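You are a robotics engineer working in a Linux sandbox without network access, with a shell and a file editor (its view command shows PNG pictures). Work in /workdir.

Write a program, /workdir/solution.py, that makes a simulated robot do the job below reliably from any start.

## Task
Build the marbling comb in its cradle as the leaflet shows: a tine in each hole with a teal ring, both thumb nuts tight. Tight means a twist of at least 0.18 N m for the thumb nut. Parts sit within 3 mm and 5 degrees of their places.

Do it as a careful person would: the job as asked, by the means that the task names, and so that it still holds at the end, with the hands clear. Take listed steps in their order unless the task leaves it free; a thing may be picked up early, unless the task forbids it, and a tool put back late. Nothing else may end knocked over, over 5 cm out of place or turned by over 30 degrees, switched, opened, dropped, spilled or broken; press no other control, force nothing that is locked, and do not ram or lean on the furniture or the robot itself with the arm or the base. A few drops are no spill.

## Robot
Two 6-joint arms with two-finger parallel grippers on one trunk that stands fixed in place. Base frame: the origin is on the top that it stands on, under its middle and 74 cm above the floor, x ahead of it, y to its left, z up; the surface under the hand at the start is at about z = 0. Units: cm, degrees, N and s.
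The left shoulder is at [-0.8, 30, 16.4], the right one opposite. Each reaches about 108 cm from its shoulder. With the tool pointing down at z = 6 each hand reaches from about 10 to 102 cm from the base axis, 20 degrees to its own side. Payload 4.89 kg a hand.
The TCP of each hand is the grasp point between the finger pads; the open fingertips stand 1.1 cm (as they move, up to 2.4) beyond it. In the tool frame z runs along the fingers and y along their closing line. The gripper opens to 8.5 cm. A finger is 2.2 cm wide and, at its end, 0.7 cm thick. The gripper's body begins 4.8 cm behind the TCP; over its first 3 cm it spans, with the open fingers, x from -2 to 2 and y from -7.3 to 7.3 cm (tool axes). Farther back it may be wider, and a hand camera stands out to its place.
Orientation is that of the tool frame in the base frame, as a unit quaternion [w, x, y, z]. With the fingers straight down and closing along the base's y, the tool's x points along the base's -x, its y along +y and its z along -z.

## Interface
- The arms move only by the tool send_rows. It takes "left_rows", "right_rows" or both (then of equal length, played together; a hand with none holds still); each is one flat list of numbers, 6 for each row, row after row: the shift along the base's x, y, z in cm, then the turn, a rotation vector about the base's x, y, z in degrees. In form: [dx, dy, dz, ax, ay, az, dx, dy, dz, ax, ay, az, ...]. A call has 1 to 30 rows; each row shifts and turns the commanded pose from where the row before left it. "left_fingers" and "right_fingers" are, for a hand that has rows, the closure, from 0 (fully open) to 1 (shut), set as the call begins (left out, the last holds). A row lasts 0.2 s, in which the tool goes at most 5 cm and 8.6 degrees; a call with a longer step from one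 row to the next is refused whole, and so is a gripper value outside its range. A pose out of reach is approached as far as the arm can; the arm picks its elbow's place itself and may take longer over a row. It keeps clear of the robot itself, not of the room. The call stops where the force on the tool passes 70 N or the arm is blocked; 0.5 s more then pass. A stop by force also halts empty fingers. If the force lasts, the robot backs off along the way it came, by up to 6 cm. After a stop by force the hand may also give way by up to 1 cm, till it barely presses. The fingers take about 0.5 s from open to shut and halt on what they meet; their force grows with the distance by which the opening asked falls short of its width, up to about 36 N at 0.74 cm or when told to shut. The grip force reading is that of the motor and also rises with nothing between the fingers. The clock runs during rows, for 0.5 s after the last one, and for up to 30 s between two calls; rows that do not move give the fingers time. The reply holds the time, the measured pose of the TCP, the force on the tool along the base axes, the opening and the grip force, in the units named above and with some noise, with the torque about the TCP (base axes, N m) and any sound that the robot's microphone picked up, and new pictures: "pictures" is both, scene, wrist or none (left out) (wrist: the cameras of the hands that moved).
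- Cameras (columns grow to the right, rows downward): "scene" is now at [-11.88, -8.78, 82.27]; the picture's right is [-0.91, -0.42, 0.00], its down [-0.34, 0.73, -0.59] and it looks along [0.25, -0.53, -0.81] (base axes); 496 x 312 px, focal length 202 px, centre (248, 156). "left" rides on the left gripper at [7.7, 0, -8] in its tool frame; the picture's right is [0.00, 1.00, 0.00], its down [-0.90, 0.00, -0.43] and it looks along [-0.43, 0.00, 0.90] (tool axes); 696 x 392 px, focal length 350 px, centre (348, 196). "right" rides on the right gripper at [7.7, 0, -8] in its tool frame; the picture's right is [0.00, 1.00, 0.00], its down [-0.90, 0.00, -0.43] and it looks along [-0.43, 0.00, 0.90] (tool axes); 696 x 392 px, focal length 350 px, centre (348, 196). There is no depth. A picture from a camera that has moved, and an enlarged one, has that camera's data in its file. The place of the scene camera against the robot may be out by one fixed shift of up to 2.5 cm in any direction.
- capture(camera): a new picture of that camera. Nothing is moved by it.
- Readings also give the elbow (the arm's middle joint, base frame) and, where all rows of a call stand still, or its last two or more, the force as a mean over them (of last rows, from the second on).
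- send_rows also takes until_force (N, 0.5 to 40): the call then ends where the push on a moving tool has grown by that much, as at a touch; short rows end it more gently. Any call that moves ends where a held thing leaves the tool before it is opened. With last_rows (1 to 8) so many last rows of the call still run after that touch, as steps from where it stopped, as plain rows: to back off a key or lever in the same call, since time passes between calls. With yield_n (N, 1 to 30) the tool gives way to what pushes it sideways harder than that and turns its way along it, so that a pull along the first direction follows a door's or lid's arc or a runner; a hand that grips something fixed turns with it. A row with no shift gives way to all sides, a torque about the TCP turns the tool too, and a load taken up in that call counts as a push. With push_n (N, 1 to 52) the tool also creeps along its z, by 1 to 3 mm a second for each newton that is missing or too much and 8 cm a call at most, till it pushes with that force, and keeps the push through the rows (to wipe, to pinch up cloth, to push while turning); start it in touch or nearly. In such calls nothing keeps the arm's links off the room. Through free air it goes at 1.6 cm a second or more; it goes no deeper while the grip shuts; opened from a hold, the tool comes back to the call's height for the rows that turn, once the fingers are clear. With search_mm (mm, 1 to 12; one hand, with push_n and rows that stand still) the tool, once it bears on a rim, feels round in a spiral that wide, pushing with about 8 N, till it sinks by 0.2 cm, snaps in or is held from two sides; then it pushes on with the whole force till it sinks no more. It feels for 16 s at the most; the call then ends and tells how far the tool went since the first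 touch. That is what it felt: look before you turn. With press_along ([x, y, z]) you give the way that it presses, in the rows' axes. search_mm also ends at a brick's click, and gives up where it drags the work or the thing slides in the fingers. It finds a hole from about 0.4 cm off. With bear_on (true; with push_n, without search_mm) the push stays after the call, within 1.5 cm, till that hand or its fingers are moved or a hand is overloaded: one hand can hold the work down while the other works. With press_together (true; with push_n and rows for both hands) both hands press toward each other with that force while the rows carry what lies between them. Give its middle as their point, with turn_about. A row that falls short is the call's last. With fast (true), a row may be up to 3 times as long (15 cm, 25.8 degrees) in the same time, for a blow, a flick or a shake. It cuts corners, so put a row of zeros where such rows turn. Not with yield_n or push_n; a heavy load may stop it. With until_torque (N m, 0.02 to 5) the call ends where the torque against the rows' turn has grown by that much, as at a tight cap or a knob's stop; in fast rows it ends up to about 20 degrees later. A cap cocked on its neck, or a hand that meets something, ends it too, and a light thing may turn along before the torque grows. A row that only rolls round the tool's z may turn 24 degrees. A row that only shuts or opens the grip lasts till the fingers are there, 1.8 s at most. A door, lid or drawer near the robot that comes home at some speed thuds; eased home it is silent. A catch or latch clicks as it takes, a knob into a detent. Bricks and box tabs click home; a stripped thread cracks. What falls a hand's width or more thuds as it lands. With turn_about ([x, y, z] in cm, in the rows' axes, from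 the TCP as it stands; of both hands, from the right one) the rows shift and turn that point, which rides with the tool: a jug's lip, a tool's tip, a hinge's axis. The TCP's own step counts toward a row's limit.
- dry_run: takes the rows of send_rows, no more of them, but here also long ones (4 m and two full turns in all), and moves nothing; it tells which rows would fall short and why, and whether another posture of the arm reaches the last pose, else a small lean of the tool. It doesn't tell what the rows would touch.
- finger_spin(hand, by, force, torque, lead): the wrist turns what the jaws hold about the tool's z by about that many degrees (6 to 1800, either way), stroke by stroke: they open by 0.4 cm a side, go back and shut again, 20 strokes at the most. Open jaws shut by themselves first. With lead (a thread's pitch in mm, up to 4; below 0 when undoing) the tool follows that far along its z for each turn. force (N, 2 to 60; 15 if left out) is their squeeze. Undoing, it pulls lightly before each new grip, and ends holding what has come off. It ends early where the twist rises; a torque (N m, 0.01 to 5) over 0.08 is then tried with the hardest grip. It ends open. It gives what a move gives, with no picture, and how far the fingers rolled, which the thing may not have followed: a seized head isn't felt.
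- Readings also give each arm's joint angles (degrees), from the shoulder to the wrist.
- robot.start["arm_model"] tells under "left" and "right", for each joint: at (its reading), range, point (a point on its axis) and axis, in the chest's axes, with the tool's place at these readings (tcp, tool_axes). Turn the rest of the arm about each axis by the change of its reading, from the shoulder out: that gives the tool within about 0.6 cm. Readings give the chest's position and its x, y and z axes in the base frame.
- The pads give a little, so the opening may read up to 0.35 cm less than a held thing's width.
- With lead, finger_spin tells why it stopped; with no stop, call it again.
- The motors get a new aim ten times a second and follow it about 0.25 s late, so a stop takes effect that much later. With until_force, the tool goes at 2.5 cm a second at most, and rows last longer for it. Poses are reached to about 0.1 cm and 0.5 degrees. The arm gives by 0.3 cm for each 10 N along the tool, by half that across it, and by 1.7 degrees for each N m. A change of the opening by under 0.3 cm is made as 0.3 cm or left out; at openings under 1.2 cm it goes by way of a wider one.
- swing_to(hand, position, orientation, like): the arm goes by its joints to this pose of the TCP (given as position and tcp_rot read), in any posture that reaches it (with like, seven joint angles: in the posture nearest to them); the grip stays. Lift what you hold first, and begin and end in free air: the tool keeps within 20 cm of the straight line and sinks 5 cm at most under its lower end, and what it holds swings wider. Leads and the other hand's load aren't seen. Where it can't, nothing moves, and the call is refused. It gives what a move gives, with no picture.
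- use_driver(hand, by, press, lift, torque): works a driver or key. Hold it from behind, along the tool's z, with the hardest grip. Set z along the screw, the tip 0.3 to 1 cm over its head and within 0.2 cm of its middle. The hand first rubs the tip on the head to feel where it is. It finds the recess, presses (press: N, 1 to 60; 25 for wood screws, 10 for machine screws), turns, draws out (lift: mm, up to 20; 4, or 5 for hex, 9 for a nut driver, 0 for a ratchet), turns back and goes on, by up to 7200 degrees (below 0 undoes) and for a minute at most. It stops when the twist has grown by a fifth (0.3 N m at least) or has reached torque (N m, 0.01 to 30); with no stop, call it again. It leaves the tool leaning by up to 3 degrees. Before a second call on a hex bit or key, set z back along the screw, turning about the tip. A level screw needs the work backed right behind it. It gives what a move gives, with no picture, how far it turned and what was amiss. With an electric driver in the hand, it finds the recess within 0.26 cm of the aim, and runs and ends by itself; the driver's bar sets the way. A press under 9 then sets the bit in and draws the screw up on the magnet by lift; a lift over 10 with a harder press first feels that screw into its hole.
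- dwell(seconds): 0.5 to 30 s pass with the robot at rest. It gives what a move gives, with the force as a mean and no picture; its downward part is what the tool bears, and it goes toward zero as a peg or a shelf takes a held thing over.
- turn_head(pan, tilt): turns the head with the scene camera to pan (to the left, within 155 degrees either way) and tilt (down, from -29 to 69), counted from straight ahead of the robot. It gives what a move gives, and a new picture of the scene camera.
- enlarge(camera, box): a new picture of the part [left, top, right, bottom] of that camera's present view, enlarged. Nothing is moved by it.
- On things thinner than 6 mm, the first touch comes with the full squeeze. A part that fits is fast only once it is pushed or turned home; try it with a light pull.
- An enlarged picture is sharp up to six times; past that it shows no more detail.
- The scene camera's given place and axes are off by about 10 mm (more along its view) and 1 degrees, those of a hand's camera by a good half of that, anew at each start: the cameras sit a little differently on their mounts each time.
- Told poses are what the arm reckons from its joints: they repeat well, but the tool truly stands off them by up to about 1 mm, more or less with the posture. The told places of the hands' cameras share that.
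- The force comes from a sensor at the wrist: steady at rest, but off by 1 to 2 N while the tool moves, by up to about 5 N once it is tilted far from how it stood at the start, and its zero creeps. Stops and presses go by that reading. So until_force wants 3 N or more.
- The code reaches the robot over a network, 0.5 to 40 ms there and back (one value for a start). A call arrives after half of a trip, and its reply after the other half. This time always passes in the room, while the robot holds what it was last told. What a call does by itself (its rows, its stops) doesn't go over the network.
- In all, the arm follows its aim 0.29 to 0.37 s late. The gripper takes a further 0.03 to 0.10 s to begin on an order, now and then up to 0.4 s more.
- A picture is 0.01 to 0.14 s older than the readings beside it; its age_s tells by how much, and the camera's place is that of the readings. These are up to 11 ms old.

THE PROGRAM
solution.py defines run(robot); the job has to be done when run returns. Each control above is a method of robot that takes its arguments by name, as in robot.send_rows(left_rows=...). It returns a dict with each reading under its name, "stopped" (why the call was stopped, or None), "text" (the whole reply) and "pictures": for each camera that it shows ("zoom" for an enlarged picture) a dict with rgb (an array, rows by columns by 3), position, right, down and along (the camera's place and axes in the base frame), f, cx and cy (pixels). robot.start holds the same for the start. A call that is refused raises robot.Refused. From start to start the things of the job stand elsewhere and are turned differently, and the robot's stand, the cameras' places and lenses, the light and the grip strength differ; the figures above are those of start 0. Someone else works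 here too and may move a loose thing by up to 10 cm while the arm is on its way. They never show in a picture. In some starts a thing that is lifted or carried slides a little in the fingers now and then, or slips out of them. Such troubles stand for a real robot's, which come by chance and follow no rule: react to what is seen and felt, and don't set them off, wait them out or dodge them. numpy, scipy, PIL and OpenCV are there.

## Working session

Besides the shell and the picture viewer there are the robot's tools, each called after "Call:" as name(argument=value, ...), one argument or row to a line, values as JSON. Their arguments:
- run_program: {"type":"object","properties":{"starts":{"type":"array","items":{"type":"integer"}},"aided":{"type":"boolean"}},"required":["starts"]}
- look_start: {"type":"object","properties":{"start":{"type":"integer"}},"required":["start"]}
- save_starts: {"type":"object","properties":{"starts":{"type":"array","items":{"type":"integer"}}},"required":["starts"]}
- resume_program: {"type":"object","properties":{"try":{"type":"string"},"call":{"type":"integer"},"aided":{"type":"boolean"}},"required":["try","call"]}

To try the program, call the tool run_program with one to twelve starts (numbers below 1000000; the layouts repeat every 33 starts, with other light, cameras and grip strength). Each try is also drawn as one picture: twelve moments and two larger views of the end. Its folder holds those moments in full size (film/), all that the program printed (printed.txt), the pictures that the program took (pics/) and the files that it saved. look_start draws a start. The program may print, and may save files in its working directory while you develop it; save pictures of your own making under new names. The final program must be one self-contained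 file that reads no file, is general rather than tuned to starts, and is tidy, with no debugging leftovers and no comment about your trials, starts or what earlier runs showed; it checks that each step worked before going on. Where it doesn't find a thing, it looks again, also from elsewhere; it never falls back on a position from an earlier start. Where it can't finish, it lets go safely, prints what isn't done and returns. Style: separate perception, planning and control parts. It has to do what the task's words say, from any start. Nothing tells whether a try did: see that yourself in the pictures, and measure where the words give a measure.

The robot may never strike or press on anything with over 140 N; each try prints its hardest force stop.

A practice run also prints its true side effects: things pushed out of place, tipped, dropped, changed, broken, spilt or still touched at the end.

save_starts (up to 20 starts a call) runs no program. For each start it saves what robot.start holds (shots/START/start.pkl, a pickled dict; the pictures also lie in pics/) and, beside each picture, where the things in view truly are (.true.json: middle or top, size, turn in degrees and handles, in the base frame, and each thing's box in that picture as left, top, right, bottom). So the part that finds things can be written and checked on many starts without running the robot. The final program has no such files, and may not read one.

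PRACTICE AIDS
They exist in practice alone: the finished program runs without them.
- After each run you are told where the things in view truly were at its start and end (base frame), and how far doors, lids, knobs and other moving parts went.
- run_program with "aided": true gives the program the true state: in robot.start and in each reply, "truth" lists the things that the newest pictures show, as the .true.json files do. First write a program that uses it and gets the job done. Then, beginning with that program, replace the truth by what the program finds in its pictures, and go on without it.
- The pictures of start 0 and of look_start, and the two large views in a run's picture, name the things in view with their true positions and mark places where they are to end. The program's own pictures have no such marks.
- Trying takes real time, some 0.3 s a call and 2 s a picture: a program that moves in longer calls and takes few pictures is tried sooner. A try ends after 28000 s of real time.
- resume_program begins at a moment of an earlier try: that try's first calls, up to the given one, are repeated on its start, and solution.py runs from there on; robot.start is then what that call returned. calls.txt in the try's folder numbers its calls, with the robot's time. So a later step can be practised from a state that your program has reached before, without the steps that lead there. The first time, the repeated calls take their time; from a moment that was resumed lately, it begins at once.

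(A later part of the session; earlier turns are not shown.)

```bash
cd /workdir/dev && cat parts/60_control.py
```

```text
# =============================================================================
# Control
# =============================================================================

ROW_SHIFT, ROW_TURN, CALL_ROWS = 4.6, 8.0, 30


class Body:
    """The robot: its latest readings, its cameras, and the moves that it is given."""

    def __init__(self, robot):
        self.robot, self.state = robot, dict(robot.start)
        self.mounts = {side: np.zeros(6) for side in SIDES}  # how far each camera sits off its told place

    def call(self, control, **arguments):
        try:
            reply = getattr(self.robot, control)(**arguments)
        except self.robot.Refused as refusal:
            raise Failure(f"{control} was refused: {refusal}") from refusal
        self.state.update(reply)
        return reply

    # ---- readings ----

    def pose(self, side):
        axes = Rotation.from_quat(np.roll(self.state[side + "_tcp_rot"], -1)).as_matrix()
        return frame(axes, self.state[side + "_position"])

    def joints(self, side):
        return np.delete(np.array(self.state[side + "_joint angles"], float), 2)

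    def opening(self, side):
        return self.state[side + "_opening"]

    def holds(self, side, kind):
        return abs(self.opening(side) - kind.hold.width + 0.05) < 0.35 and self.state[side + "_grip_force"] > 6

    def wrench(self, side):
        """Force on the tool, and torque about the TCP."""
        return np.array(self.state[side + "_ft_force"], float), np.array(self.state[side + "_ft_torque"], float)

    # ---- cameras ----

    def view(self, side, picture, whole=None):
        arm, other = ARMS[side], OTHER[side]
        links = (HEAD_COLUMN + arm.links(self.joints(side), arm.VISIBLE)[arm.ROOT]
                 + ARMS[other].links(self.joints(other), arm.VISIBLE)
                 + hand_shape(self.opening(other)).moved(self.pose(other)))
        fingers = [box.moved(self.pose(side)) for box in finger_boxes(self.opening(side))]
        picture = dict(picture, position=origin(self.pose(side) @ CAMERA))  # so that pictures and moves agree
        return View(side, picture, self.mounts[side], fingers, links, whole)

    def look(self, side):
        return self.view(side, self.call("capture", camera=side)["pictures"][side])

    def magnify(self, side, whole, points):
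        """An enlarged picture of the part of the whole view that holds the points."""
        pixels = np.clip(whole.project(points), 0, whole.size)
        size = whole.size * np.clip((np.ptp(pixels, axis=0) / whole.size).max() + 0.03, 0.25, 1)
        corner = np.clip((pixels.min(0) + pixels.max(0) - size) / 2, 0, whole.size - size)
        box = [int(value) for value in (*corner, *(corner + size))]
        return self.view(side, self.call("enlarge", camera=side, box=box)["pictures"]["zoom"], whole)

    # ---- moves ----

    def rows(self, side, poses, start=None):
        return step_between(np.concatenate([[self.pose(side) if start is None else start], poses[:-1]]), poses)

    def follow(self, side, poses, opening=None, start=None, **options):
        """Takes the tool through the poses, one for each row; tells whether it was stopped.

        The rows lead on from where the tool is, or from the start that it was last sent to.
        """
        rows = self.rows(side, np.asarray(poses), start)
        if opening is not None:
            options[side + "_fingers"] = float(np.clip(1 - opening / FULL_OPENING, 0, 1))
        for first in range(0, len(rows), CALL_ROWS):
            options[side + "_rows"] = rows[first:first + CALL_ROWS].ravel().tolist()
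            stopped = self.call("send_rows", **options)["stopped"]
            if stopped and "left the tool" in stopped and not opening:
                raise Dropped(f"the part slipped from the {side} hand")
            if stopped:
                return True
        return False

    def set_fingers(self, side, opening):
        self.follow(side, [self.pose(side)], opening)

    def glide(self, side, goal, pace=1.0, **options):
        """A straight move at that share of the top speed; tells whether it was stopped."""
        start = self.pose(side)
        return self.follow(side, between(start, goal, eased(effort(step_between(start, goal)) / pace)), **options)

    def settle(self, side, goal, within=0.04):
        """Takes out what is left between the tool and the goal."""
        for _ in range(3):
            left = step_between(self.pose(side), goal)
            if norm(left[:3]) < within and norm(left[3:]) < 6 * within:
                return
            self.glide(side, goal, 0.5)
        if norm(left[:3]) > 0.5 or norm(left[3:]) > 2:
            raise Failure(f"the {side} hand falls short of its aim")

    def lower(self, side, goal, entry, touch):
        """Goes straight down to the goal or a touch, creeping at the end and at that height over it.

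        Gives how far the tool stays short.
        """
        heights = [self.pose(side)[2, 3] - goal[2, 3]]
        while heights[-1] > 0:
            creep = heights[-1] < 0.5 or -0.5 < heights[-1] - entry < 0.6
            heights.append(max(0.0, heights[-1] - (0.1 if creep else 0.3)))
        self.follow(side, shift(z=heights[1:] or [0.0]) @ goal, until_force=touch)
        return self.pose(side)[2, 3] - goal[2, 3]

    def route_poses(self, side, route):
        arm, poses = ARMS[side], []
        for start, end in zip([self.joints(side)] + route, route):
            fine = np.linspace(start, end, 100)
            along = arm.pose(fine)
            spent = np.concatenate([[0], np.cumsum(effort(step_between(along[:-1], along[1:])) + 1e-6)])
            shares = np.interp(eased(spent[-1]) * spent[-1], spent, np.linspace(0, 1, len(fine)))
            poses.append(arm.pose(start + shares[:, None] * (end - start)))
        return np.concatenate(poses)

    def travel(self, side, route, opening=None):
        poses = self.route_poses(side, route)
        if self.follow(side, np.concatenate([poses, poses[-1:]]), opening):
            raise Failure(f"the {side} arm was stopped on its way")
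        if swing(self.joints(side), route[-1]) > 8:
            raise Failure(f"the {side} arm did not arrive")

    def can_follow(self, side, route, then=()):
        """Asks the robot whether it could go along the route, and from there straight through further poses."""
        poses = self.route_poses(side, route)
        picks = np.linspace(len(poses) - 1, 0, min(len(poses), CALL_ROWS - len(then)))[::-1]
        poses = np.array([*poses[np.round(picks).astype(int)], *then])
        try:
            return "every row is in reach" in self.call("dry_run", **{side + "_rows": self.rows(side, poses).ravel().tolist()})["text"]
        except Failure:
            return False


class Crank:
    """A hand at a nut, that turns about the nut's axis and follows its thread; angles grow clockwise."""

    def __init__(self, body, stroke, nut, centre):
        self.body, self.side, self.grip, self.arc = body, stroke.side, stroke.grip, stroke.arc
        self.nut, self.centre, self.angle, self.shut = nut, centre, stroke.arc / 2, False
        self.idle = np.polynomial.Polynomial([0.0])

    def tool(self, angle):
        return shift(*self.centre, self.nut.pose[2, 3]) @ turn(z=-angle) @ self.grip

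    def turn_to(self, angle):
        start, pace = self.angle, 0.6 if self.shut else 1.0
        angles = start + (angle - start) * eased(abs(angle - start) / ROW_TURN / pace)
        sinking = np.minimum(PITCH * (angles - start) / 360, self.nut.local[2, 3] - NUT_DOWN) * self.shut
        if self.body.follow(self.side, shift(z=-sinking) @ self.tool(angles), start=self.tool(start)):
            raise Failure("the hand was stopped as it turned about the nut")
        self.angle, self.nut.local = angle, shift(z=-sinking[-1]) @ self.nut.local

    def take_hold(self, angle=0.0):
        self.let_go()
        self.turn_to(angle)
        self.body.settle(self.side, self.tool(angle), 0.12)
        self.body.set_fingers(self.side, 0)
        self.shut = True
        if not self.body.holds(self.side, NUT):
            raise Failure("the fingers missed the nut")

    def let_go(self):
        if self.shut:
            self.body.set_fingers(self.side, NUT.hold.opening)
            self.shut = False

    def twist(self):
        """The torque about the nut's axis that the wrist feels."""
        force, torque = self.body.wrench(self.side)
        lever = (origin(self.body.pose(self.side)) - vec(*self.centre, 0)) / 100
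        return torque[2] + np.cross(lever, force)[2] - self.idle(self.angle)

    def steps(self, angle, size):
        """Turns to the angle in steps, and yields the twist at rest after each."""
        for angle in np.linspace(self.angle, angle, round(abs(angle - self.angle) / size) + 1)[1:]:
            self.turn_to(angle)
            yield self.twist()

    def tare(self, arc):
        """Learns what the wrist's sensor reads along that arc with the fingers open."""
        self.let_go()
        self.turn_to(0)
        readings = [(self.angle, twist) for end in (arc, 0) for twist in self.steps(end, STEP)]
        self.idle = np.polynomial.Polynomial.fit(*np.transpose(readings), 2)
        print("   idle", np.round(readings, 2)[:, 1])


def effort(steps):
    """How many rows each step takes at the top speed."""
    return np.maximum(norm(steps[..., :3]) / ROW_SHIFT, norm(steps[..., 3:]) / ROW_TURN)


def eased(rows):
    """How far along a move of that many full rows each row ends, if it starts and stops gently."""
    for count in range(1, int(rows) + 6):
        order = np.arange(count)
        sizes = np.minimum(1, np.minimum(0.5 * (order + 1), 0.3 * (count - order)))
        if sizes.sum() >= rows:
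            break
    return np.cumsum(sizes) / sizes.sum()
```

```bash
cd /workdir/dev && sed -n 1,300p parts/70_job.py
```

```text
# =============================================================================
# Job
# =============================================================================

TABLE = dots(np.arange(-8, 81, 4), np.arange(-108, 109, 4), 0)  # where things are looked for
PROBES = 0.16 * np.array([(0, 0), (1, 0), (-1, 0), (0, 1), (0, -1), (2, 0), (-2, 0), (1, 1), (-1, -1), (1, -1), (-1, 1),
                          (3, 0), (-3, 0)])  # where a part is offered, in turn: along the pads and across them
RUN_DOWN = NUT_DOWN + 0.4 * PITCH  # so far a nut turns freely
WANTED_TWIST, LEAST_TWIST = 0.35, 0.22  # a nut is turned up to the one; the other has to do if the fingers slip
HOLDING_TWIST = 0.15  # so much a tight nut bears when it is tried the other way


class Mover:
    """Brings the arms to postures, one at a time, by planned routes that the robot has confirmed."""

    def __init__(self, body, planner):
        self.body, self.planner = body, planner

    def go(self, rig, joints, then=()):
        """Tells whether there was a way to the posture, and on through the further poses."""
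        route = self.planner.route(rig, joints)
        if route is None or not self.body.can_follow(rig.side, route, then):
            print("   no way", route is None, self.body.state["text"][:250] if route is not None else joints.round())
            return False
        self.body.travel(rig.side, route)
        return True

    def empty(self, side):
        return Rig(side, self.body.opening(side))

    def park(self, side):
        rest = self.planner.rest.get(side)
        return rest is None or swing(self.body.joints(side), rest) < 3 or self.go(self.empty(side), rest)

    def prepare(self, side, opening=None):
        """Gets the other arm out of this one's way, and sets this one's fingers."""
        if not (self.park(OTHER[side]) or self.park(side) and self.park(OTHER[side])):
            raise Failure(f"the {OTHER[side]} arm finds no way to its rest")
        if opening and abs(self.body.opening(side) - opening) > 0.3:
            self.body.set_fingers(side, opening)

    def look_at(self, points, distance, weights=None, sides=SIDES, unlike=()):
        weights = np.ones(len(points)) if weights is None else weights
        for side, joints in self.planner.viewpoints(sides, points, weights, distance, unlike)[:12]:
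            self.prepare(side)
            if self.go(self.empty(side), joints):
                return self.body.look(side)
        raise Failure("no camera can be brought to the place")


class Scout:
    """Finds the things and keeps the world true to the pictures."""

    def __init__(self, body, world, mover):
        self.body, self.world, self.mover = body, world, mover

    def likely_places(self):
        """Weights for the table's points: high before the hands, low far from them."""
        middle = np.mean([self.body.robot.start[side + "_position"] for side in SIDES], 0) * [0, 1, 0] + [28, 0, 0]
        weights = np.exp(-norm((TABLE - middle) / [32, 48, 1]) ** 4) + 0.02 * np.exp(-norm(TABLE - middle) / 60)
        return weights * np.all([norm(TABLE - arm.foot) > 9 for arm in ARMS.values()], 0)

    def survey(self):
        """Looks about till every part is found; then finds the cameras' mounts from closer looks."""
        stock, weights, followed = Stock(), self.likely_places(), []
        views = [self.body.look(side) for side in SIDES]
        for _ in range(16):
            for view in views:
                stock.add(view)
                self.world.things = stock.things()
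                weights[view.sees(TABLE, self.world.boxes()) & (norm(TABLE - origin(view.pose)) < 75)] *= 0.15
            if len(self.world.things) == sum(WANTED.values()):
                break
            for box in self.world.boxes():
                weights[box.distance(TABLE) < 1] = 0
            leads = [lead for lead in stock.leads() if all(norm(lead[0] - done) > 3 for done in followed)]
            if leads and len(stock.views) > 3 + 2 * len(followed):
                followed.append(leads[0][0])
                views = [self.mover.look_at(leads[0], 42)]
            else:
                views = [self.mover.look_at(TABLE, 50, weights)]
        else:
            raise Failure("not all parts were found")
        stock.calibrate(self.body.mounts)
        self.mover.planner.choose_rests()
        for side in sorted(SIDES, key=lambda side: side != views[-1].side):
            self.calibrate(stock, side)
        self.world.bare = stock.bare_table()
        for holder in self.world.all(HOLDER):
            self.world.things += [Thing(TINE, seat.local, holder) for seat in holder_seats(holder)]

    def calibrate(self, stock, side):
        things = [thing for thing in self.world.things if thing.kind.period == 180]
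        points = [carry(thing.pose, oblong(*2 * thing.kind.boxes[0].half[:2], 2)) for thing in things]
        weights = np.repeat([3.0 if thing.kind is SPINE else 1.0 for thing in things], 4)
        poses = []
        while len(poses) < 5:
            stock.add(self.mover.look_at(np.concatenate(points), 30, weights, [side], poses))
            poses.append(self.body.pose(side))
            self.world.things = stock.things()
            doubt = stock.calibrate(self.body.mounts)[side]
            print("   mount", side, self.body.mounts[side].round(2), round(doubt, 3))
            if len(poses) > 1 and doubt < 0.05:
                return

    def others(self, thing):
        return self.world.boxes(but=[thing])

    def confirm(self, thing, view):
        """Fits a thing that stands loose anew; searches for it and fails if it is no longer about there."""
        before, found = thing.pose, refit(view, thing.kind, thing.pose, self.others(thing))
        if found is None:
            self.search(thing, origin(before), view)
        else:
            thing.put(found)
        if found is None or not same_place(thing.kind, before, found, 1.0):
            raise Moved(f"the {thing.kind.name} is not where it was")

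    def as_seen(self, views, seat, guess, boxes=()):
        """The seat's pose by these pictures of its base, which takes out their camera's own small errors."""
        if seat.base is None:
            return guess
        base = fit(views, seat.base.kind, guess @ inverse(seat.local), 0.3, NEARLY_KNOWN,
                   self.others(seat.base) + list(boxes), seat.local @ shift(z=seat.depth))
        print("   base", round(base.shown, 2), round(base.in_view, 2), step_between(guess, base.pose @ seat.local).round(2))
        return base.pose @ seat.local if base.shown > 0.5 else guess

    def sits(self, part, view):
        """Whether the picture shows the part where the world has it."""
        pose = self.as_seen([view], Seat(part.base, part.local), part.pose)
        if part.base is None:
            found = refit(view, part.kind, pose, self.others(part))
            print("   lies", found is not None and step_between(pose, found).round(2))
            part.put(pose if found is None else found)
            return found is not None
        if part.kind is TINE:
            return shows_tine(view, pose, self.others(part))
        found = fit([view], part.kind, pose, 0.5, ANY_WAY * (1 if part.kind.period else 0.2), self.others(part))
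        ends = [(x * part.kind.size * 0.8, 0, 0) for x in (-1, 1)] if part.kind.period else [(0, 0, 0.7)]
        off = carry(found.pose, ends) - carry(pose, ends)
        print("   seated", round(found.shown, 2), round(found.in_view, 2), step_between(pose, found.pose).round(2), off.round(2).ravel())
        return found.shown > 0.55 and norm(off).max() < 0.75 and np.abs(off[:, 2]).max() < 0.4

    def inspect(self, parts):
        """Those of the parts that do not show in their seats, from any of three sides."""
        points, poses = np.concatenate([carry(part.pose, part.kind.solids[0].corners) for part in parts]), []
        for _ in range(3):
            view = self.mover.look_at(points, 26, unlike=poses)
            poses.append(self.body.pose(view.side))
            parts = [part for part in parts if not self.sits(part, view)]
            if not parts:
                break
        return parts

    def find(self, part, seats, near):
        """Finds a part whose place is in doubt: in one of the seats, or else lying about near that point."""
        if part not in self.world.things:
            self.world.things.append(part)
        for seat in seats:
            part.base, part.local = seat.base, seat.local
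            if self.sits(part, self.mover.look_at(carry(part.pose, np.concatenate([s.corners for s in part.kind.solids[:1]])), 24)):
                return
        self.search(part, near)

    def search(self, thing, near, view=None):
        """Finds a thing again: round that point, then farther off."""
        weights = np.exp(-(norm((TABLE - near)[:, :2]) / 11) ** 2) + 0.003 * self.likely_places()
        with self.world.supposing(without=[t for t in self.world.things if thing in (t, t.base)]):
            for _ in range(10):
                view = view or self.mover.look_at(TABLE, 36, weights)
                for found in spot(view, thing.kind, boxes=self.world.boxes()):
                    if found.worth > LEAST_WORTH and not in_conflict(thing.kind, found, self.world.things):
                        thing.base, thing.local = None, found.pose
                        return
                weights[view.sees(TABLE, self.world.boxes()) & (norm(TABLE - origin(view.pose)) < 60)] *= 0.2
                view = None
        raise Failure(f"the {thing.kind.name} was not found again")

    def read_rings(self, spine):
        points, poses = carry(spine.pose, vec(*np.transpose(HOLES), SPINE_TOP)), []
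        for _ in range(4):
            view = self.mover.look_at(points, 24, unlike=poses)
            poses.append(self.body.pose(view.side))
            holes = ringed_holes(view, Thing(SPINE, fit([view], SPINE, spine.pose, 0.4, NEARLY_KNOWN, self.others(spine)).pose))
            if holes:
                return holes
        raise Failure("the rings could not be read")


class Carrier:
    """Takes parts and puts them in their seats."""

    def __init__(self, body, world, planner, mover, scout):
        self.body, self.world, self.planner, self.mover, self.scout = body, world, planner, mover, scout

    def bring(self, part, seat):
        """Gets the part into the seat, by way of a stop-over if need be."""
        patience = STOP_OVER_COST
        for _ in range(8):
            if self.world.occupant(seat) is part:
                return
            if self.carry(part, self.planner.options(part, seat, patience)):
                patience = np.inf
        raise Failure(f"the {part.kind.name} could not be put in its place")

    def carry(self, part, moves):
        """Makes the first of the moves that the robot can make, and tells whether it went as planned.

        If not, the part is left lying and the world knows where.
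        """
        move = next((move for move in moves if self.approach(part, move)), None)
        if move is None:
            raise Failure(f"no hand can carry the {part.kind.name}")
        print(f"{self.body.state['time']:.0f} carry", part.kind.name, move.side, round(move.cost, 1), origin(part.pose).round(1), origin(move.seat.pose).round(1))
        seats, rig = [move.seat, Seat(part.base, part.local)], None
        try:
            rig = self.take(part, move)
            self.put(part, rig, move.seat)
            return True
        except Failure as failure:
            print(f"Trying again, as {failure}.")
            if not isinstance(failure, (Dropped, Moved)):
                self.planner.failed.append((part, move))
        if part not in self.world.things and rig and self.body.holds(move.side, part.kind):
            self.put_away(part, rig)
        if part not in self.world.things:
            near = origin(self.body.pose(move.side))
            self.let_go(move.side, part.kind)
            self.scout.find(part, [seat for seat in seats if seat.base and norm((origin(seat.pose) - near)[:2]) < 6], near)
        return False

    def put_away(self, part, rig):
        """Sets the held part down in a free place."""
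        for seat in self.planner.free_seats(part, origin(self.body.pose(rig.side))):
            try:
                if part not in self.world.things and self.planner.puts(rig, seat):
                    self.put(part, rig, seat)
            except Dropped:
                return
            except Failure as failure:
                print(f"Trying elsewhere, as {failure}.")
        if part not in self.world.things:
            tool = self.body.pose(rig.side)
            self.body.glide(rig.side, shift(z=-tool[2, 3]) @ tool, 0.1, until_force=5)

    def let_go(self, side, kind):
        self.body.set_fingers(side, kind.hold.opening)
        self.body.glide(side, self.body.pose(side) @ shift(z=-STAND_OFF), 0.3)

    def approach(self, part, move):
        """Goes to the stand-off over the part, if the robot confirms both ends of the move."""
        side, seat, arm = move.side, move.seat, ARMS[move.side]
        self.mover.prepare(side, part.kind.hold.opening)
        with self.world.supposing(without=[part]):
            places = self.planner.puts(Rig(side, part.kind.hold.width, part.kind, inverse(move.grip)), seat)[:2]
        for tool in [shift(z=fall) @ seat.pose @ turned @ move.grip for turned, fall in places]:
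            route = self.planner.route(self.mover.empty(side), arm.joints(shift(z=seat.depth + HOVER) @ tool))
            if route is not None and self.body.can_follow(side, route, [tool, tool @ shift(z=-STAND_OFF)]):
                tool = part.pose @ move.grip
                return self.mover.go(self.mover.empty(side), arm.joints(tool @ shift(z=-STAND_OFF)),
                                     [tool, shift(z=lift_for(part)) @ tool])
            print("   put not confirmed", route is None, self.body.state["text"][:250])
        return False

    def take(self, part, move):
        body, side, kind = self.body, move.side, part.kind
        for back in (5.0, 0.0):
            view = body.look(side)
            self.scout.confirm(part.base or part, view)
            pose = self.scout.as_seen([view], Seat(part.base, part.local), part.pose)
            if kind is TINE and part.base and shows_tine(view, pose, self.scout.others(part)) is False:
                body.glide(side, body.pose(side) @ shift(z=back - 5.0), 0.3)
                self.scout.find(part, [Seat(part.base, part.local)], origin(pose))
                raise Failure("the tine did not show in its holder")
            tool = pose @ move.grip
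            if body.glide(side, tool @ shift(z=-back), 0.3, **({} if back else {"until_force": 7})):
                body.glide(side, tool @ shift(z=-STAND_OFF), 0.4)
                raise Failure(f"the fingers met something on their way to the {kind.name}")
        body.settle(side, tool)
        body.set_fingers(side, 0)
        if not body.holds(side, kind):
            self.let_go(side, kind)
            raise Failure(f"the fingers missed the {kind.name}")
        rig = Rig(side, kind.hold.width, kind, inverse(body.pose(side)) @ pose)
        self.world.things.remove(part)
        body.glide(side, shift(z=lift_for(part)) @ body.pose(side), 0.25)
        return rig

    def sight(self, rig, seat=None, seat_pose=None):
        """Looks where the part sits in the fingers; given a seat, also gives where that is."""
        body, side, kind = self.body, rig.side, rig.kind
        if not body.holds(side, kind):
            raise Dropped(f"the {kind.name} slipped from the {side} hand")
        views, tool = [body.look(side)], body.pose(side)
        if not kind.period:
            points = [carry(tool @ rig.held, solid.corners) for solid in kind.solids]
            if seat:
                points.append(carry(seat_pose, circle(1.2, seat.depth)))
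            views.append(body.magnify(side, views[0], np.concatenate(points)))
        found = fit_held(views[-1], kind, tool, rig.held)
```

```bash
cd /workdir/dev && sed -n 300,560p parts/70_job.py
```

```text
        found = fit_held(views[-1], kind, tool, rig.held)
        print("   held", round(found.shown, 2), round(found.in_view, 2), (step_between(rig.held, inverse(tool) @ found.pose)).round(2))
        if found.shown > 0.5:
            rig.held = inverse(tool) @ found.pose
        return self.scout.as_seen(views, seat, seat_pose, Thing(kind, tool @ rig.held).boxes()) if seat else seat_pose

    def hover(self, rig, seat):
        """Brings the held part over its seat; gives its turn and fall there, and the seat's pose as seen."""
        arm = ARMS[rig.side]
        for turned, fall in self.planner.puts(rig, seat)[:8]:
            down = shift(z=fall) @ seat.pose @ turned
            over = shift(z=seat.depth + HOVER) @ down
            beside = [shift(z=4) @ over @ shift(y=y) for y in (6, -6) if rig.kind.period and seat.base]
            beside.sort(key=lambda pose: -self.planner.room(rig, arm.joints(pose @ inverse(rig.held)))[0])
            for first in beside + [over]:
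                tools = np.array([first, over, down]) @ inverse(rig.held)
                joints = arm.joints(tools[0])
                if (self.planner.room(rig, joints) >= CLOSE).all() and self.mover.go(rig, joints, tools[1:]):
                    return turned, fall, self.sight(rig, seat, seat.pose)
        raise Failure(f"the {rig.kind.name} cannot be brought over its place")

    def put(self, part, rig, seat):
        body, side, kind = self.body, rig.side, rig.kind
        self.sight(rig)
        turned, fall, target = self.hover(rig, seat)
        entry = seat.depth - fall
        for along, across in PROBES if seat.depth else PROBES[:2]:
            closing = unit(body.pose(side)[:3, 1] * [1, 1, 0])
            probe = shift(*(along * np.cross(closing, UP) + across * closing + fall * UP))
            for _ in range(3):
                tool = probe @ target @ turned @ inverse(rig.held)
                body.settle(side, shift(z=entry + 1.5) @ tool)
                target = self.sight(rig, None if kind.period else seat, target)
                tool, before = probe @ target @ turned @ inverse(rig.held), tool
                if norm(origin(tool @ rig.held) - origin(before @ rig.held)) < 0.15:
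                    break
            body.settle(side, shift(z=entry + 1.5) @ tool)
            press = 0.0 if fall else 0.15
            short = body.lower(side, shift(z=-press) @ tool, entry + press, kind.hold.touch) - press
            print("   lowered", along, across, round(short, 2), body.wrench(side)[0])
            if short < max(0.3, entry / 2, entry - 1.2):
                break
            body.glide(side, shift(z=1.5) @ body.pose(side), 0.3)
        else:
            raise Failure(f"the {kind.name} does not go into its place")
        self.let_go(side, kind)
        part.base, part.local = seat.base, seat.local @ turned if kind.period else seat.local
        self.world.things.append(part)
        if not self.scout.sits(part, body.look(side)):
            self.scout.find(part, [Seat(part.base, part.local)], origin(part.pose))


class Tightener:
    """Screws the nuts down in strokes, turning the hand about the stud."""

    def __init__(self, body, world, planner, mover):
        self.body, self.world, self.planner, self.mover = body, world, planner, mover

    def approach(self, nut, stroke):
        self.mover.prepare(stroke.side, NUT.hold.opening)
        angles = stroke.arc * np.array([4, 3, 2, 1, 0, 2, 4, 5, 6, 7, 8]) / 8
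        tools = shift(*origin(nut.pose)) @ turn(z=-angles) @ stroke.grip
        return self.mover.go(self.mover.empty(stroke.side), ARMS[stroke.side].joints(tools[0] @ shift(z=-STAND_OFF)), tools)

    @contextmanager
    def at(self, seat):
        """Brings a hand to the nut on that stud, and takes it away again afterwards."""
        body, nut = self.body, self.world.occupant(seat)
        stroke = next((stroke for stroke in self.planner.strokes(seat)[:12] if self.approach(nut, stroke)), None)
        if stroke is None:
            raise Failure("no hand can turn the nut")
        side = stroke.side
        print(f"{body.state['time']:.0f} screw", side, stroke.arc, round(stroke.cost, 1))
        view = body.magnify(side, body.look(side), carry(nut.pose, circle(2.0, 0.7)))
        found = fit([view], NUT, nut.pose, 0.3, NEARLY_KNOWN, self.world.boxes(but=[nut]))
        print("   nut", round(found.shown, 2), step_between(nut.pose, found.pose).round(2))
        crank = Crank(body, stroke, nut, origin(found.pose if found.shown > 0.6 else nut.pose)[:2])
        try:
            if body.glide(side, crank.tool(crank.angle), 0.3, until_force=8):
                raise Failure("the fingers met something on their way to the nut")
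            yield crank
        finally:
            crank.let_go()
            middle = shift(z=max(body.pose(side)[2, 3] - crank.tool(0)[2, 3], 0)) @ crank.tool(stroke.arc / 2)
            body.glide(side, middle)
            body.glide(side, middle @ shift(z=-STAND_OFF), 0.3)

    @staticmethod
    def spin(crank):
        """Spins the nut down to just over the bar, in whole strokes."""
        while (left := FACE * np.round((crank.nut.local[2, 3] - RUN_DOWN) / PITCH * 360 / FACE)) > 0:
            crank.take_hold()
            crank.turn_to(min(crank.arc, left))

    @staticmethod
    def wind(crank, arc):
        """Turns the nut on till it takes the wanted twist, or till the pads ride over its corners twice running."""
        twists, slips = [0.0, 0.0], 0
        for _ in range(int(6 * 360 / arc)):
            crank.take_hold()
            first, openings = len(twists), [crank.body.opening(crank.side)]
            for twist in crank.steps(arc, STEP):
                twists.append(twist)
                openings.append(crank.body.opening(crank.side))
                if np.mean(twists[-3:]) >= WANTED_TWIST:
                    print("   wound", np.round(twists[first:], 2), openings)
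                    return
            print("   steps", np.round(twists[first:], 2), openings)
            slips = slips + 1 if np.ptp(openings) > 0.09 and max(twists[first:]) >= LEAST_TWIST else 0
            if slips == 2:
                return
        raise Failure("the nut does not get tight")

    @staticmethod
    def holds(crank, arc):
        """Whether the nut resists being undone; one that is only jammed on a tipped bar does not."""
        crank.take_hold(arc)
        twists = [0.0]
        for twist in crank.steps(0, 0.6 * STEP):
            twists.append(twist)
            if -np.mean(twists[-2:]) >= HOLDING_TWIST:
                print("   holds", np.round(twists, 2))
                return True
        print("   holds not", np.round(twists, 2))
        return False

    def run_down(self, seat):
        with self.at(seat) as crank:
            self.spin(crank)

    def tighten(self, seat):
        """Tells whether the nut, turned as far as it goes, also holds."""
        with self.at(seat) as crank:
            self.spin(crank)
            arc = min(crank.arc, FACE)
            crank.tare(arc)
            self.wind(crank, arc)
            holds = self.holds(crank, arc)
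            self.wind(crank, arc)
            crank.nut.local = shift(z=NUT_DOWN - crank.nut.local[2, 3]) @ crank.nut.local
            return holds

    def slacken(self, seat):
        with self.at(seat) as crank:
            for _ in range(2):
                crank.take_hold(min(crank.arc, FACE))
                crank.turn_to(0)


class Job:
    def __init__(self, robot):
        self.body, self.world = Body(robot), World()
        self.planner = Planner(self.body, self.world)
        self.mover = Mover(self.body, self.planner)
        self.scout = Scout(self.body, self.world, self.mover)
        self.carrier = Carrier(self.body, self.world, self.planner, self.mover, self.scout)
        self.tightener = Tightener(self.body, self.world, self.planner, self.mover)
        self.holes = None

    @property
    def spine(self):
        return self.world.all(SPINE)[0]

    def fetch_far_parts(self):
        """The comb will stand in the way of an arm's shoulder; parts out of reach by then are fetched first."""
        cradle = self.world.all(CRADLE)[0]
        spine = Thing(SPINE, spine_seat(cradle).local, cradle)
        bar = Thing(BAR, bar_seat(spine).local, spine)
        for kind, seats, built in ((BAR, [bar_seat(spine)], [spine]), (NUT, nut_seats(spine), [spine, bar]),
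                                   (TINE, tine_seats(spine, [HOLES[0], HOLES[-1]]), [spine])):
            for part in self.world.all(kind):
                for _ in range(4):
                    with self.world.supposing_built(built), self.world.supposing(without=self.world.all(TINE)):
                        if self.planner.can_take(part):
                            break
                    if moves := self.planner.stop_overs(part, seats, built):
                        self.carrier.carry(part, moves)

    def seat_spine(self):
        self.carrier.bring(self.spine, spine_seat(self.world.all(CRADLE)[0]))

    def set_tines(self):
        self.holes = self.holes or self.scout.read_rings(self.spine)
        seats = tine_seats(self.spine, self.holes)
        if len(seats) > len(self.world.all(TINE)):
            raise Failure("there are more rings than tines")
        while empty := [seat for seat in seats if not self.world.occupant(seat)]:
            self.carrier.bring(*self.planner.pairs([t for t in self.world.all(TINE) if t.base is not self.spine], empty)[0])
        if astray := self.scout.inspect([self.world.occupant(seat) for seat in seats]):
            self.scout.search(astray[0], origin(astray[0].pose))
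            raise Failure("a tine was not in its hole")

    def lay_bar(self):
        self.carrier.bring(self.world.all(BAR)[0], bar_seat(self.spine))

    def studs(self):
        """The nuts' seats, first the one at which a hand has the least room."""
        return sorted(nut_seats(self.spine), key=lambda seat: -min([s.cost for s in self.planner.strokes(seat)], default=0))

    def start_nuts(self):
        """The easy nut goes down to just over the bar, so that the other one cannot tip it."""
        studs = self.studs()
        while empty := [seat for seat in studs if not self.world.occupant(seat)]:
            self.carrier.bring(*self.planner.pairs([n for n in self.world.all(NUT) if n.base is not self.spine], empty)[0])
        self.tightener.run_down(studs[1])

    def tighten_nuts(self):
        """A nut that does not hold is jammed by the other one, through the bar; that one is eased for a while."""
        studs = self.studs()
        loose, easings = list(studs), 0
        while loose:
            if self.tightener.tighten(loose[0]) or easings == 2:
                del loose[0]
            else:
                loose[1:], easings = [seat for seat in studs if seat is not loose[0]], easings + 1
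                self.tightener.slacken(loose[1])
        if astray := self.scout.inspect(self.world.all(BAR) + self.world.all(NUT)):
            raise Failure(f"a {astray[0].kind.name} does not show in its place")

    def steps(self):
        return {"find the parts": self.scout.survey, "fetch the far parts": self.fetch_far_parts,
                "seat the spine": self.seat_spine, "set the tines": self.set_tines, "lay the handle bar": self.lay_bar,
                "start the nuts": self.start_nuts, "tighten the nuts": self.tighten_nuts}

    def clear_hands(self):
        for side in SIDES * 2:
            try:
                self.mover.park(side)
            except Failure as failure:
                print(f"The {side} arm is not at rest, as {failure}.")


def succeeds(step, attempts=3):
    for _ in range(attempts):
        try:
            step()
            return True
        except Failure as failure:
            print(f"A step failed, as {failure}.")
    return False


def run(robot):
    job = Job(robot)
    left = job.steps()
    for name, step in job.steps().items():
        if not succeeds(step):
            break
        del left[name]
    job.clear_hands()
    print(f"Not done: {', '.join(left)}." if left else "The comb is built and both nuts are tight.")
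```

```bash
cd /workdir/dev && cat t44.py x_drop.py hook.py devhook.py replay.py plib.py t9.py ed.py
```

```text
from replay import *
# collects the drop cases: views, truth of the newly landed part
def cases():
    for run in sorted(glob.glob('/workdir/runs/037_start*')):
        known=[]
        for name,near,n0,n1 in pickle.load(open(run+'/drops.pkl','rb')):
            b,views,_=load(run,n0,n1); mounts_of(run,b)
            key={'tine':'comb tine','thumb nut':'thumb nut','handle bar':'comb handle bar','spine':'comb spine'}[name]
            T={}
            for v in views:
                for t in v.state.get('truth',[]):
                    if t['name']==key: T[tuple(np.round(t['centre']))]=t
            job,extra,_=job_at(run,(n0,'find'))
            T=[t for t in T.values() if all(norm(np.array(t['centre'])-x.pose[:3,:3]@[0,0,t['size'][2]/2]-origin(x.pose))>1 for x in job.world.things if x.kind.name==name)]
            new=[t for t in T if all(norm(np.array(t['centre'])-k)>.7 for k in known)]
            known+=[np.array(t['centre']) for t in new]
            yield run,name,near,views,new,T,job
if __name__=='__main__':
    ims=[]
    for run,name,near,views,new,T,job in cases():
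        print(run[-3:],views[0].n,name,near.round(1),[(t['centre'],t.get('tilt'),t['yaw'],round(float(norm((t['centre']-near)[:2])),1)) for t in new])
        for t in new[:1]:
            c=np.array(t['centre']); vs=[v for v in views if v.sees(c[None])[0]]
            for v in sorted(vs,key=lambda v:-v.sees(c[None],job.world.boxes())[0].astype(int))[:1]:
                p=v.project(c); s=v.scale(c)*(12 if name in('tine','thumb nut') else 34)
                im=cv2.warpAffine(v.rgb[...,::-1],np.array([[200/s,0,100-p[0]*200/s],[0,200/s,100-p[1]*200/s]]),(200,200),flags=cv2.INTER_CUBIC)
                cv2.putText(im,f'{run[-3:]}/{v.n} {t.get("tilt")}',(3,14),0,.45,(0,0,255)); ims.append(im)
    sheet(ims,8)
# practice only: lets parts go on their way, and photographs where they land
g=type('g',(),G)
def steps(self):
    return {'survey':self.scout.survey,'drops':lambda:drops(self)}
def drops(job):
    body,w,p=job.body,job.world,job.planner
    rng=np.random.default_rng(int(abs(w.all(g.NUT)[0].pose[0,3])*1000)); log=[]
    def drop(part,seat,at_end=False):
        try:
            move=next((m for m in p.options(part,seat,99) if job.carrier.approach(part,m)),None)
            if move is None: return G['print']('no move',part.kind.name)
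            rig=job.carrier.take(part,move); side=move.side
            travel=body.travel
            def cut(side,route,opening=None):
                poses=body.route_poses(side,route); k=len(poses) if at_end else int(len(poses)*rng.uniform(.3,.95))
                body.follow(side,poses[:max(k-1,1)]); body.follow(side,np.concatenate([poses[max(k-1,1):k+4],poses[:k+4][-1:]]),part.kind.hold.opening+1)
                raise G['Dropped']('let go')
            body.travel=cut
            try: job.carrier.hover(rig,move.seat)
            except G['Dropped']: pass
            finally: body.travel=travel
        except G['Failure'] as f:
            G['print']('failure',f)
            if part in w.things: return
            side=move.side
        near=g.origin(body.pose(side)); job.carrier.let_go(side,part.kind); n0=robot.n
        snap('find',[part]); poses=[]
        last=g.origin(body.pose(side)@g.shift(z=12))*[1,1,0]
        pts=last+g.dots([-10,0,10],[-10,0,10],1)
        for _ in range(3):
            try: v=job.mover.look_at(pts,32,unlike=poses); poses.append(body.pose(v.side))
            except G['Failure']: pass
        G['print']('DROP',part.kind.name,np.round(near,1),n0,robot.n)
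        log.append((part.kind.name,near,n0,robot.n)); pickle.dump(log,open('drops.pkl','wb'))
    cr=w.all(g.CRADLE)[0]; S=G['Thing'](g.SPINE,g.spine_seat(cr).local,cr)
    tines=sorted(w.all(g.TINE),key=lambda t:t.pose[1,3]); nuts=sorted(w.all(g.NUT),key=lambda t:t.pose[1,3])
    def table(part): return p.free_seats(part,np.array([33,-35,0.]))[-60]
    for t in tines[:3]: drop(t,table(t))
    drop(nuts[0],table(nuts[0]))
    if opt.get('spine') or rng.random()<.3:
        drop(w.all(g.BAR)[0],table(w.all(g.BAR)[0])); drop(job.spine,g.spine_seat(cr)); return
    job.seat_spine()
    for k,t in enumerate(tines[3:]): drop(t,g.tine_seats(job.spine,[g.HOLES[rng.integers(12)]])[0],k==2)
    drop(nuts[1],g.nut_seats(job.spine)[rng.integers(2)])
    drop(w.all(g.BAR)[0],g.bar_seat(job.spine))
G['Job'].steps=steps
G['succeeds'].__defaults__=(1,)


_run = run
def run(robot):
    import sys, traceback, pickle, time, builtins, os, json
    sys.path.insert(0, '/workdir/dev')
    from rec import Rec
    import devhook
    np.set_printoptions(suppress=True, linewidth=200, precision=2)
    robot = Rec(robot)
    def dev_print(*a):
        line = ' '.join(map(str, a))
        robot.out.write('## ' + line + '\n')
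        if not line.startswith('   ') and not line[:1].isdigit():
            builtins.print(f"[{robot.n}] {line}")
    G = _run.__globals__
    G['print'] = dev_print
    try:
        devhook.install(G, robot, OPTIONS)
        _run(robot)
    except devhook.Stop as stop:
        dev_print('STOP', stop)
    except Exception:
        dev_print(traceback.format_exc()[-900:])
    dev_print('END', robot.state['time'], 'cpu', round(time.process_time()))
    robot.save()
"""Development only: snapshots of the job's state, cut-short runs, resuming."""
import pickle, numpy as np
class Stop(BaseException): pass
def dump(G, job, extra=()):
    w = job.world; things = list(w.things) + [p for p in extra if p not in w.things]
    for t in list(things):
        if t.base is not None and t.base not in things: things.append(t.base)
    return dict(things=[(t.kind.name, t.local, things.index(t.base) if t.base else None, t in w.things) for t in things],
                extra=[things.index(p) for p in extra], bare=w.bare, mounts={k: v.copy() for k, v in job.body.mounts.items()},
                rest=job.planner.rest, holes=job.holes, state={k: v for k, v in job.body.state.items() if k not in ('pictures',)})
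def restore(G, job, snap):
    K = {k.name: k for k in list(G['WANTED']) + [G['TINE']]}
    things = [G['Thing'](K[n], l) for n, l, b, _ in snap['things']]
    for t, (_, _, b, _) in zip(things, snap['things']): t.base = None if b is None else things[b]
    job.world.things = [t for t, s in zip(things, snap['things']) if s[3]]
    job.world.bare, job.planner.rest, job.holes = snap['bare'], snap['rest'], snap['holes']
    for k, v in snap['mounts'].items(): job.body.mounts[k][:] = v
    return [things[k] for k in snap['extra']]
def install(G, robot, opt):
    Job, Carrier, Scout = G['Job'], G['Carrier'], G['Scout']; box = {}; snaps = {}
    def snap(tag, extra=()):
        snaps[(robot.n, tag)] = dump(G, box['job'], extra); pickle.dump(snaps, open('snaps.pkl', 'wb'))
    init = Job.__init__
    def job_init(self, r): init(self, r); box['job'] = self
    Job.__init__ = job_init
    def wrap(cls, name, before):
        f = getattr(cls, name)
        def g(self, *a, **k): before(self, *a, **k); return f(self, *a, **k)
        setattr(cls, name, g)
    wrap(Carrier, 'carry', lambda self, part, *a, **k: snap('carry', [part]))
    wrap(G['Tightener'], 'at', lambda self, *a: snap('screw'))
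    wrap(Job, 'clear_hands', lambda self: snap('end'))
    def at_find(self, part, seats, near):
        snap('find', [part])
        if opt.get('stop_at_drop') and part not in self.world.things:
            poses = []; pts = np.array(near) * [1, 1, 0] + G['dots']([-10, 0, 10], [-10, 0, 10], 1)
            for _ in range(4):
                v = self.mover.look_at(pts, 32, unlike=poses); poses.append(self.body.pose(v.side))
            raise Stop('dropped ' + part.kind.name + ' near ' + str(np.round(near, 1)))
    wrap(Scout, 'find', at_find)
    if opt.get('no_screw'):
        def stop(self, *a): raise Stop('nuts placed')
        G['Tightener'].run_down = stop
    if opt.get('extra'): exec(open(opt['extra']).read(), dict(G=G, robot=robot, opt=opt, box=box, snap=snap, Stop=Stop, restore=restore, np=np, pickle=pickle))
from plib import *
import pickle, glob
NAMES={'comb spine':SPINE,'comb handle bar':BAR,'thumb nut':NUT,'tine holder':HOLDER,'comb cradle':CRADLE,'comb leaflet':LEAFLET,'comb tine':TINE}
class Fake:
    def __init__(s,st): s.start=st
def load(run,lo=0,hi=10**6):
    first,log=pickle.load(open(run+'/states.pkl','rb'))
    files=[f[:-4] for f in sorted(glob.glob(run+'/pics/*.png'),key=lambda f:int(f.split('/')[-1].split('_')[0])) if '/000_' not in f]
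    calls=[int(l.split()[0]) for l in open(run+'/trace.txt') if l.split()[2:3] in (['capture'],['enlarge']) and l[0]!='#'] if os.path.exists(run+'/trace.txt') else list(range(999))
    body=Body(Fake(first)); views=[]; truth={}
    for (c,cam,st),f,n in zip(log,files,calls):
        if not lo<=n<=hi or (c=='enlarge' and not views): continue
        for t in st.get('truth',[]): truth[(t['name'],round(t['centre'][0]/1.5),round(t['centre'][1]/1.5))]=t
        if cam=='scene': continue
        body.state=st; p=vis0.load(f); v=body.view(cam,p,views[-1].whole if c=='enlarge' else None); v.rgb=p['rgb']; v.name=f.split('/')[-1]; v.side=cam; v.state=st; v.n=n; v.tool=body.pose(cam)
        v.whole=views[-1].whole if c=='enlarge' else v; views.append(v)
    return body,views,list(truth.values())
RUNS=sorted(glob.glob('/workdir/runs/01[56]_start*'),key=lambda r:int(r.split('start')[1]))

def mounts_of(run,body):
    for l in open(run+'/trace.txt'):
        if l.startswith('##    mount'):
            body.mounts[l.split()[2]][:]=np.array(l[l.index('[')+1:l.index(']')].split(),float)

import devhook
def job_at(run,key=None):
    """A Job restored from a snapshot (the last one if no key)."""
    snaps=pickle.load(open(run+'/snaps.pkl','rb')); key=key or max(snaps); 
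    if not isinstance(key,tuple): key=[k for k in snaps if k[0]==key][0]
    s=snaps[key]; job=Job(Fake(s['state'])); extra=devhook.restore(vars(sol),job,s); return job,extra,list(snaps)
import sys, importlib, os, subprocess
sys.path.insert(0,'/workdir/dev')
import numpy as np, cv2
np.set_printoptions(suppress=True,linewidth=170,precision=3)
import vis0
from sol import *
import sol
NOLINKS=Capsules.of([((6,-42,0),(6,-42,17),6.5)])
def mkview(path,mount=None,opening=8.5,whole=None,links=NOLINKS):
    p=vis0.load(path); mount=np.zeros(6) if mount is None else mount
    v=View('left' if 'left' in path else 'right',p,mount,[],links,whole); tool=v.told@inverse(CAMERA); v.fingers=[b.moved(tool) for b in finger_boxes(opening)]
    v.rgb=p['rgb']; v.name=path.split('/')[-1]; v.tool=tool; return v
def draw(view,traces=(),scale=2,img=None):
    if img is None: img=cv2.resize(view.rgb[...,::-1],None,fx=scale,fy=scale,interpolation=cv2.INTER_CUBIC).copy()
    for t,pose in traces:
        P=view.project(carry(pose,t.points))
        for p,q,f in zip(P,t.pixels,t.found):
            cv2.circle(img,tuple(np.round(((p+.5)*scale-.5)*16).astype(int).tolist()),12,(0,255,0) if f else (0,0,255),-1,cv2.LINE_AA,4)
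            if f: cv2.line(img,tuple(np.round(((p+.5)*scale-.5)*16).astype(int).tolist()),tuple(np.round(((q+.5)*scale-.5)*16).astype(int).tolist()),(255,0,255),1,cv2.LINE_AA,4)
    return img
def desc(pose): return f"({pose[0,3]:.2f},{pose[1,3]:.2f},{pose[2,3]:.2f}) yaw {yaw_of(pose):.2f} tilt {tilt_of(pose):.1f}"
def sheet(ims,cols,out='/workdir/pics/m.png'):
    h=max(i.shape[0] for i in ims); w=max(i.shape[1] for i in ims); o=[]
    for i in ims:
        c=np.zeros((h,w,3),np.uint8); c[:i.shape[0],:i.shape[1]]=i; o.append(c)
    while len(o)%cols: o.append(np.zeros((h,w,3),np.uint8))
    cv2.imwrite(out,np.vstack([np.hstack(o[k:k+cols]) for k in range(0,len(o),cols)]))
# planner on surveyed layouts
from replay import *
import time
class B:
    def __init__(s): s.q=dict(left=np.array([0,-15,100,85,90,0.]),right=np.array([-40,-15,100,85,90,0.]))
    def joints(s,side): return s.q[side]
    def opening(s,side): return 4.
    def pose(s,side): return ARMS[side].pose(s.q[side])
def lean(g): return round(np.degrees(np.arctan2(np.hypot(g[0,2],g[1,2])*np.sign(-g[2,0]),-g[2,2])))
def layout(r):
    c=r+'/things.pkl'
    if not os.path.exists(c):
        b,views,truth=load(r); st=Stock()
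        for v in views: st.add(v)
        th=st.things(); st.calibrate(b.mounts); L=[(t.kind.name,t.pose) for t in th]
        if 'leaflet' not in [n for n,_ in L]: t=[x for x in truth if 'leaflet' in x['name']][0]; L.append(('leaflet',flat(*t['centre'][:2],t['yaw'])))
        pickle.dump(L,open(c,'wb'))
    K={k.name:k for k in WANTED}; return [Thing(K[n],p) for n,p in pickle.load(open(c,'rb'))]
for r in RUNS[int(sys.argv[1])::int(sys.argv[2])]:
    w=World(); w.things=layout(r); b=B(); p=Planner(b,w); t0=time.time(); out=[]
    pts=np.concatenate([carry(t.pose,oblong(*(2*t.kind.boxes[0].half[:2]),0)) for t in w.things if t.kind is not LEAFLET])
    H=ConvexHull(pts[:,:2]).equations; c=dots(np.arange(0,80),np.arange(-100,100),0); w.bare=c[(c[:,:2]@H[:,:2].T+H[:,2]).max(1)<3]
    for h in w.all(HOLDER): w.things+=[Thing(TINE,s.local,h) for s in holder_seats(h)]
    p.choose_rests(); b.q=dict(p.rest)
    def bring(part,seat):
        for k in range(3):
            m=next(p.options(part,seat,STOP_OVER_COST if k==0 else 99),None)
            if m is None: out.append('FAIL '+part.kind.name); part.base,part.local=seat.base,seat.local; return
            out.append(f"{part.kind.name[-3:]}:{m.side[0]}{lean(m.grip)}/{m.cost:.1f}"+('' if m.seat is seat else '>'))
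            part.base,part.local=m.seat.base,m.seat.local
            if m.seat is seat: return
    cr=w.all(CRADLE)[0]; S=Thing(SPINE,spine_seat(cr).local,cr); Bb=Thing(BAR,bar_seat(S).local,S)
    for kind,seats,built in ((BAR,[bar_seat(S)],[S]),(NUT,nut_seats(S),[S,Bb]),(TINE,tine_seats(S,[HOLES[0],HOLES[-1]]),[S])):
        for part in w.all(kind):
            with w.supposing(without=[t for t in w.things if t.kind in [x.kind for x in built]],added=built): ok=p.can_take(part)
            if ok: continue
            m=p.stop_overs(part,seats,built)
            if not m: out.append('NOFERRY '+kind.name); continue
            m=m[0]; out.append(f"ferry-{kind.name[-3:]}:{m.side[0]}{lean(m.grip)}/{m.cost:.1f}@{m.seat.pose[0,3]:.0f},{m.seat.pose[1,3]:.0f}"); part.base,part.local=m.seat.base,m.seat.local
    sp=w.all(SPINE)[0]; bring(sp,spine_seat(w.all(CRADLE)[0]))
    seats=tine_seats(sp,[(x,.9*(-1)**k) for k,x in enumerate(np.arange(-7.5,8,3))])
    while seats:
        t,s=p.pairs([t for t in w.all(TINE) if t.base is not sp],seats)[0]; bring(t,s); seats=[x for x in seats if x is not s]
    bring(w.all(BAR)[0],bar_seat(sp))
    seats=sorted(nut_seats(sp), key=lambda seat: -min([s.cost for s in p.strokes(seat)], default=0))
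    for k,seat in enumerate(seats):
        n=next(nut for nut, stud in p.pairs([n for n in w.all(NUT) if n.base is not sp], seats[k:]) if stud is seat)
        bring(n,seat); s=p.strokes(seat); out.append(f"stroke:{s[0].side[0]}{lean(s[0].grip)}/{s[0].arc:.0f}/{s[0].cost:.1f}" if s else 'NOSTROKE'); n.local=shift(z=-.53)@n.local
    s=p.strokes(seats[0]); out.append(f"stroke:{s[0].side[0]}{lean(s[0].grip)}/{s[0].arc:.0f}/{s[0].cost:.1f}" if s else 'NOSTROKE')
    print(r.split('start')[1],round(w.all(CRADLE)[0].pose[1,3]),[int(v[0]) for v in p.rest.values()],' '.join(out),f'{time.time()-t0:.0f}s',flush=True)
def sub(p,*pairs):
    p='/workdir/dev/parts/'+p; s=open(p).read()
    for a,b in pairs:
        assert s.count(a)==1,(p,s.count(a),a); s=s.replace(a,b)
    open(p,'w').write(s)
def cut(p,a,b):
    s=open('/workdir/dev/parts/'+p).read(); i=s.index(a); return s[i:s.index(b,i)]
```

```bash
cd /workdir/dev && cat rec.py show.py; ls /workdir/runs | tail -30; df -h /workdir | tail -1
```

```text
import pickle, numpy as np
class Rec:
    """wraps the robot, keeps the readings of each picture"""
    def __init__(s,robot): s._r=robot; s.start=robot.start; s.Refused=robot.Refused; s.log=[]; s.n=0; s.out=open('trace.txt','w',buffering=1); s.state={k:v for k,v in robot.start.items() if k not in('pictures','arm_model')}; s.first=dict(s.state)
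    def __getattr__(s,name):
        f=getattr(s._r,name)
        def g(**k):
            s.n+=1; r=f(**k); s.state.update({a:b for a,b in r.items() if a!='pictures'}); st=s.state
            if name in('capture','enlarge'): s.log.append((name,k['camera'],dict(s.state)))
            line=f"{s.n} {st['time']:.1f} {name}"
            for side in('left','right'):
                if side+'_rows' in k and name=='send_rows':
                    R=np.reshape(k[side+'_rows'],(-1,6))
                    line+=f" {side[0]} n{len(R)} d{R.sum(0).round(2).tolist()} {({a:round(b,2) for a,b in k.items() if 'rows' not in a}) or ''} p{st[side+'_position']} F{st[side+'_ft_force']} T{st[side+'_ft_torque']} o{st[side+'_opening']} g{st[side+'_grip_force']} {('TOUCH' if 'as much as was asked' in (r['stopped'] or '') else (r['stopped'] or ''))}"
            snd=[l for l in r['text'].split('\n') if 'sound' in l.lower() or 'heard' in l.lower()]
            s.out.write(line.replace(', ',' ')+(' '+' '.join(snd)[:80] if snd else '')+'\n')
            return r
        return g
    def save(s): pickle.dump((s.first,s.log),open('states.pkl','wb'))
from replay import *
run='/workdir/runs/'+sys.argv[1]; cols=int(sys.argv[2]); sc=float(sys.argv[3]); ims=[]
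for a in sys.argv[4:]:
    lo,hi=(map(int,a.split('-')) if '-' in a else (int(a),int(a)))
    for v in load(run,lo-1,hi)[1]:
        if v.n>=lo:
            im=cv2.resize(v.rgb[...,::-1],(int(696*sc),int(392*sc)),interpolation=cv2.INTER_AREA).copy(); cv2.putText(im,f'{v.n} {v.name}',(3,14),0,.5,(0,0,255)); ims.append(im)
sheet(ims,cols)
029_start23
029_start4
029_start5
029_start9
030_start0
030_start2
030_start23
030_start4
030_start5
030_start9
031_start4
032_start4
033_start23
034_start23
035_start33
035_start42
035_start49
035_start60
036_start100
036_start102
036_start105
036_start109
036_start111
036_start115
037_start100
037_start109
037_start111
037_start115
037_start116
037_start118
/dev/vda        252G  3.3G   78G   5% /
```

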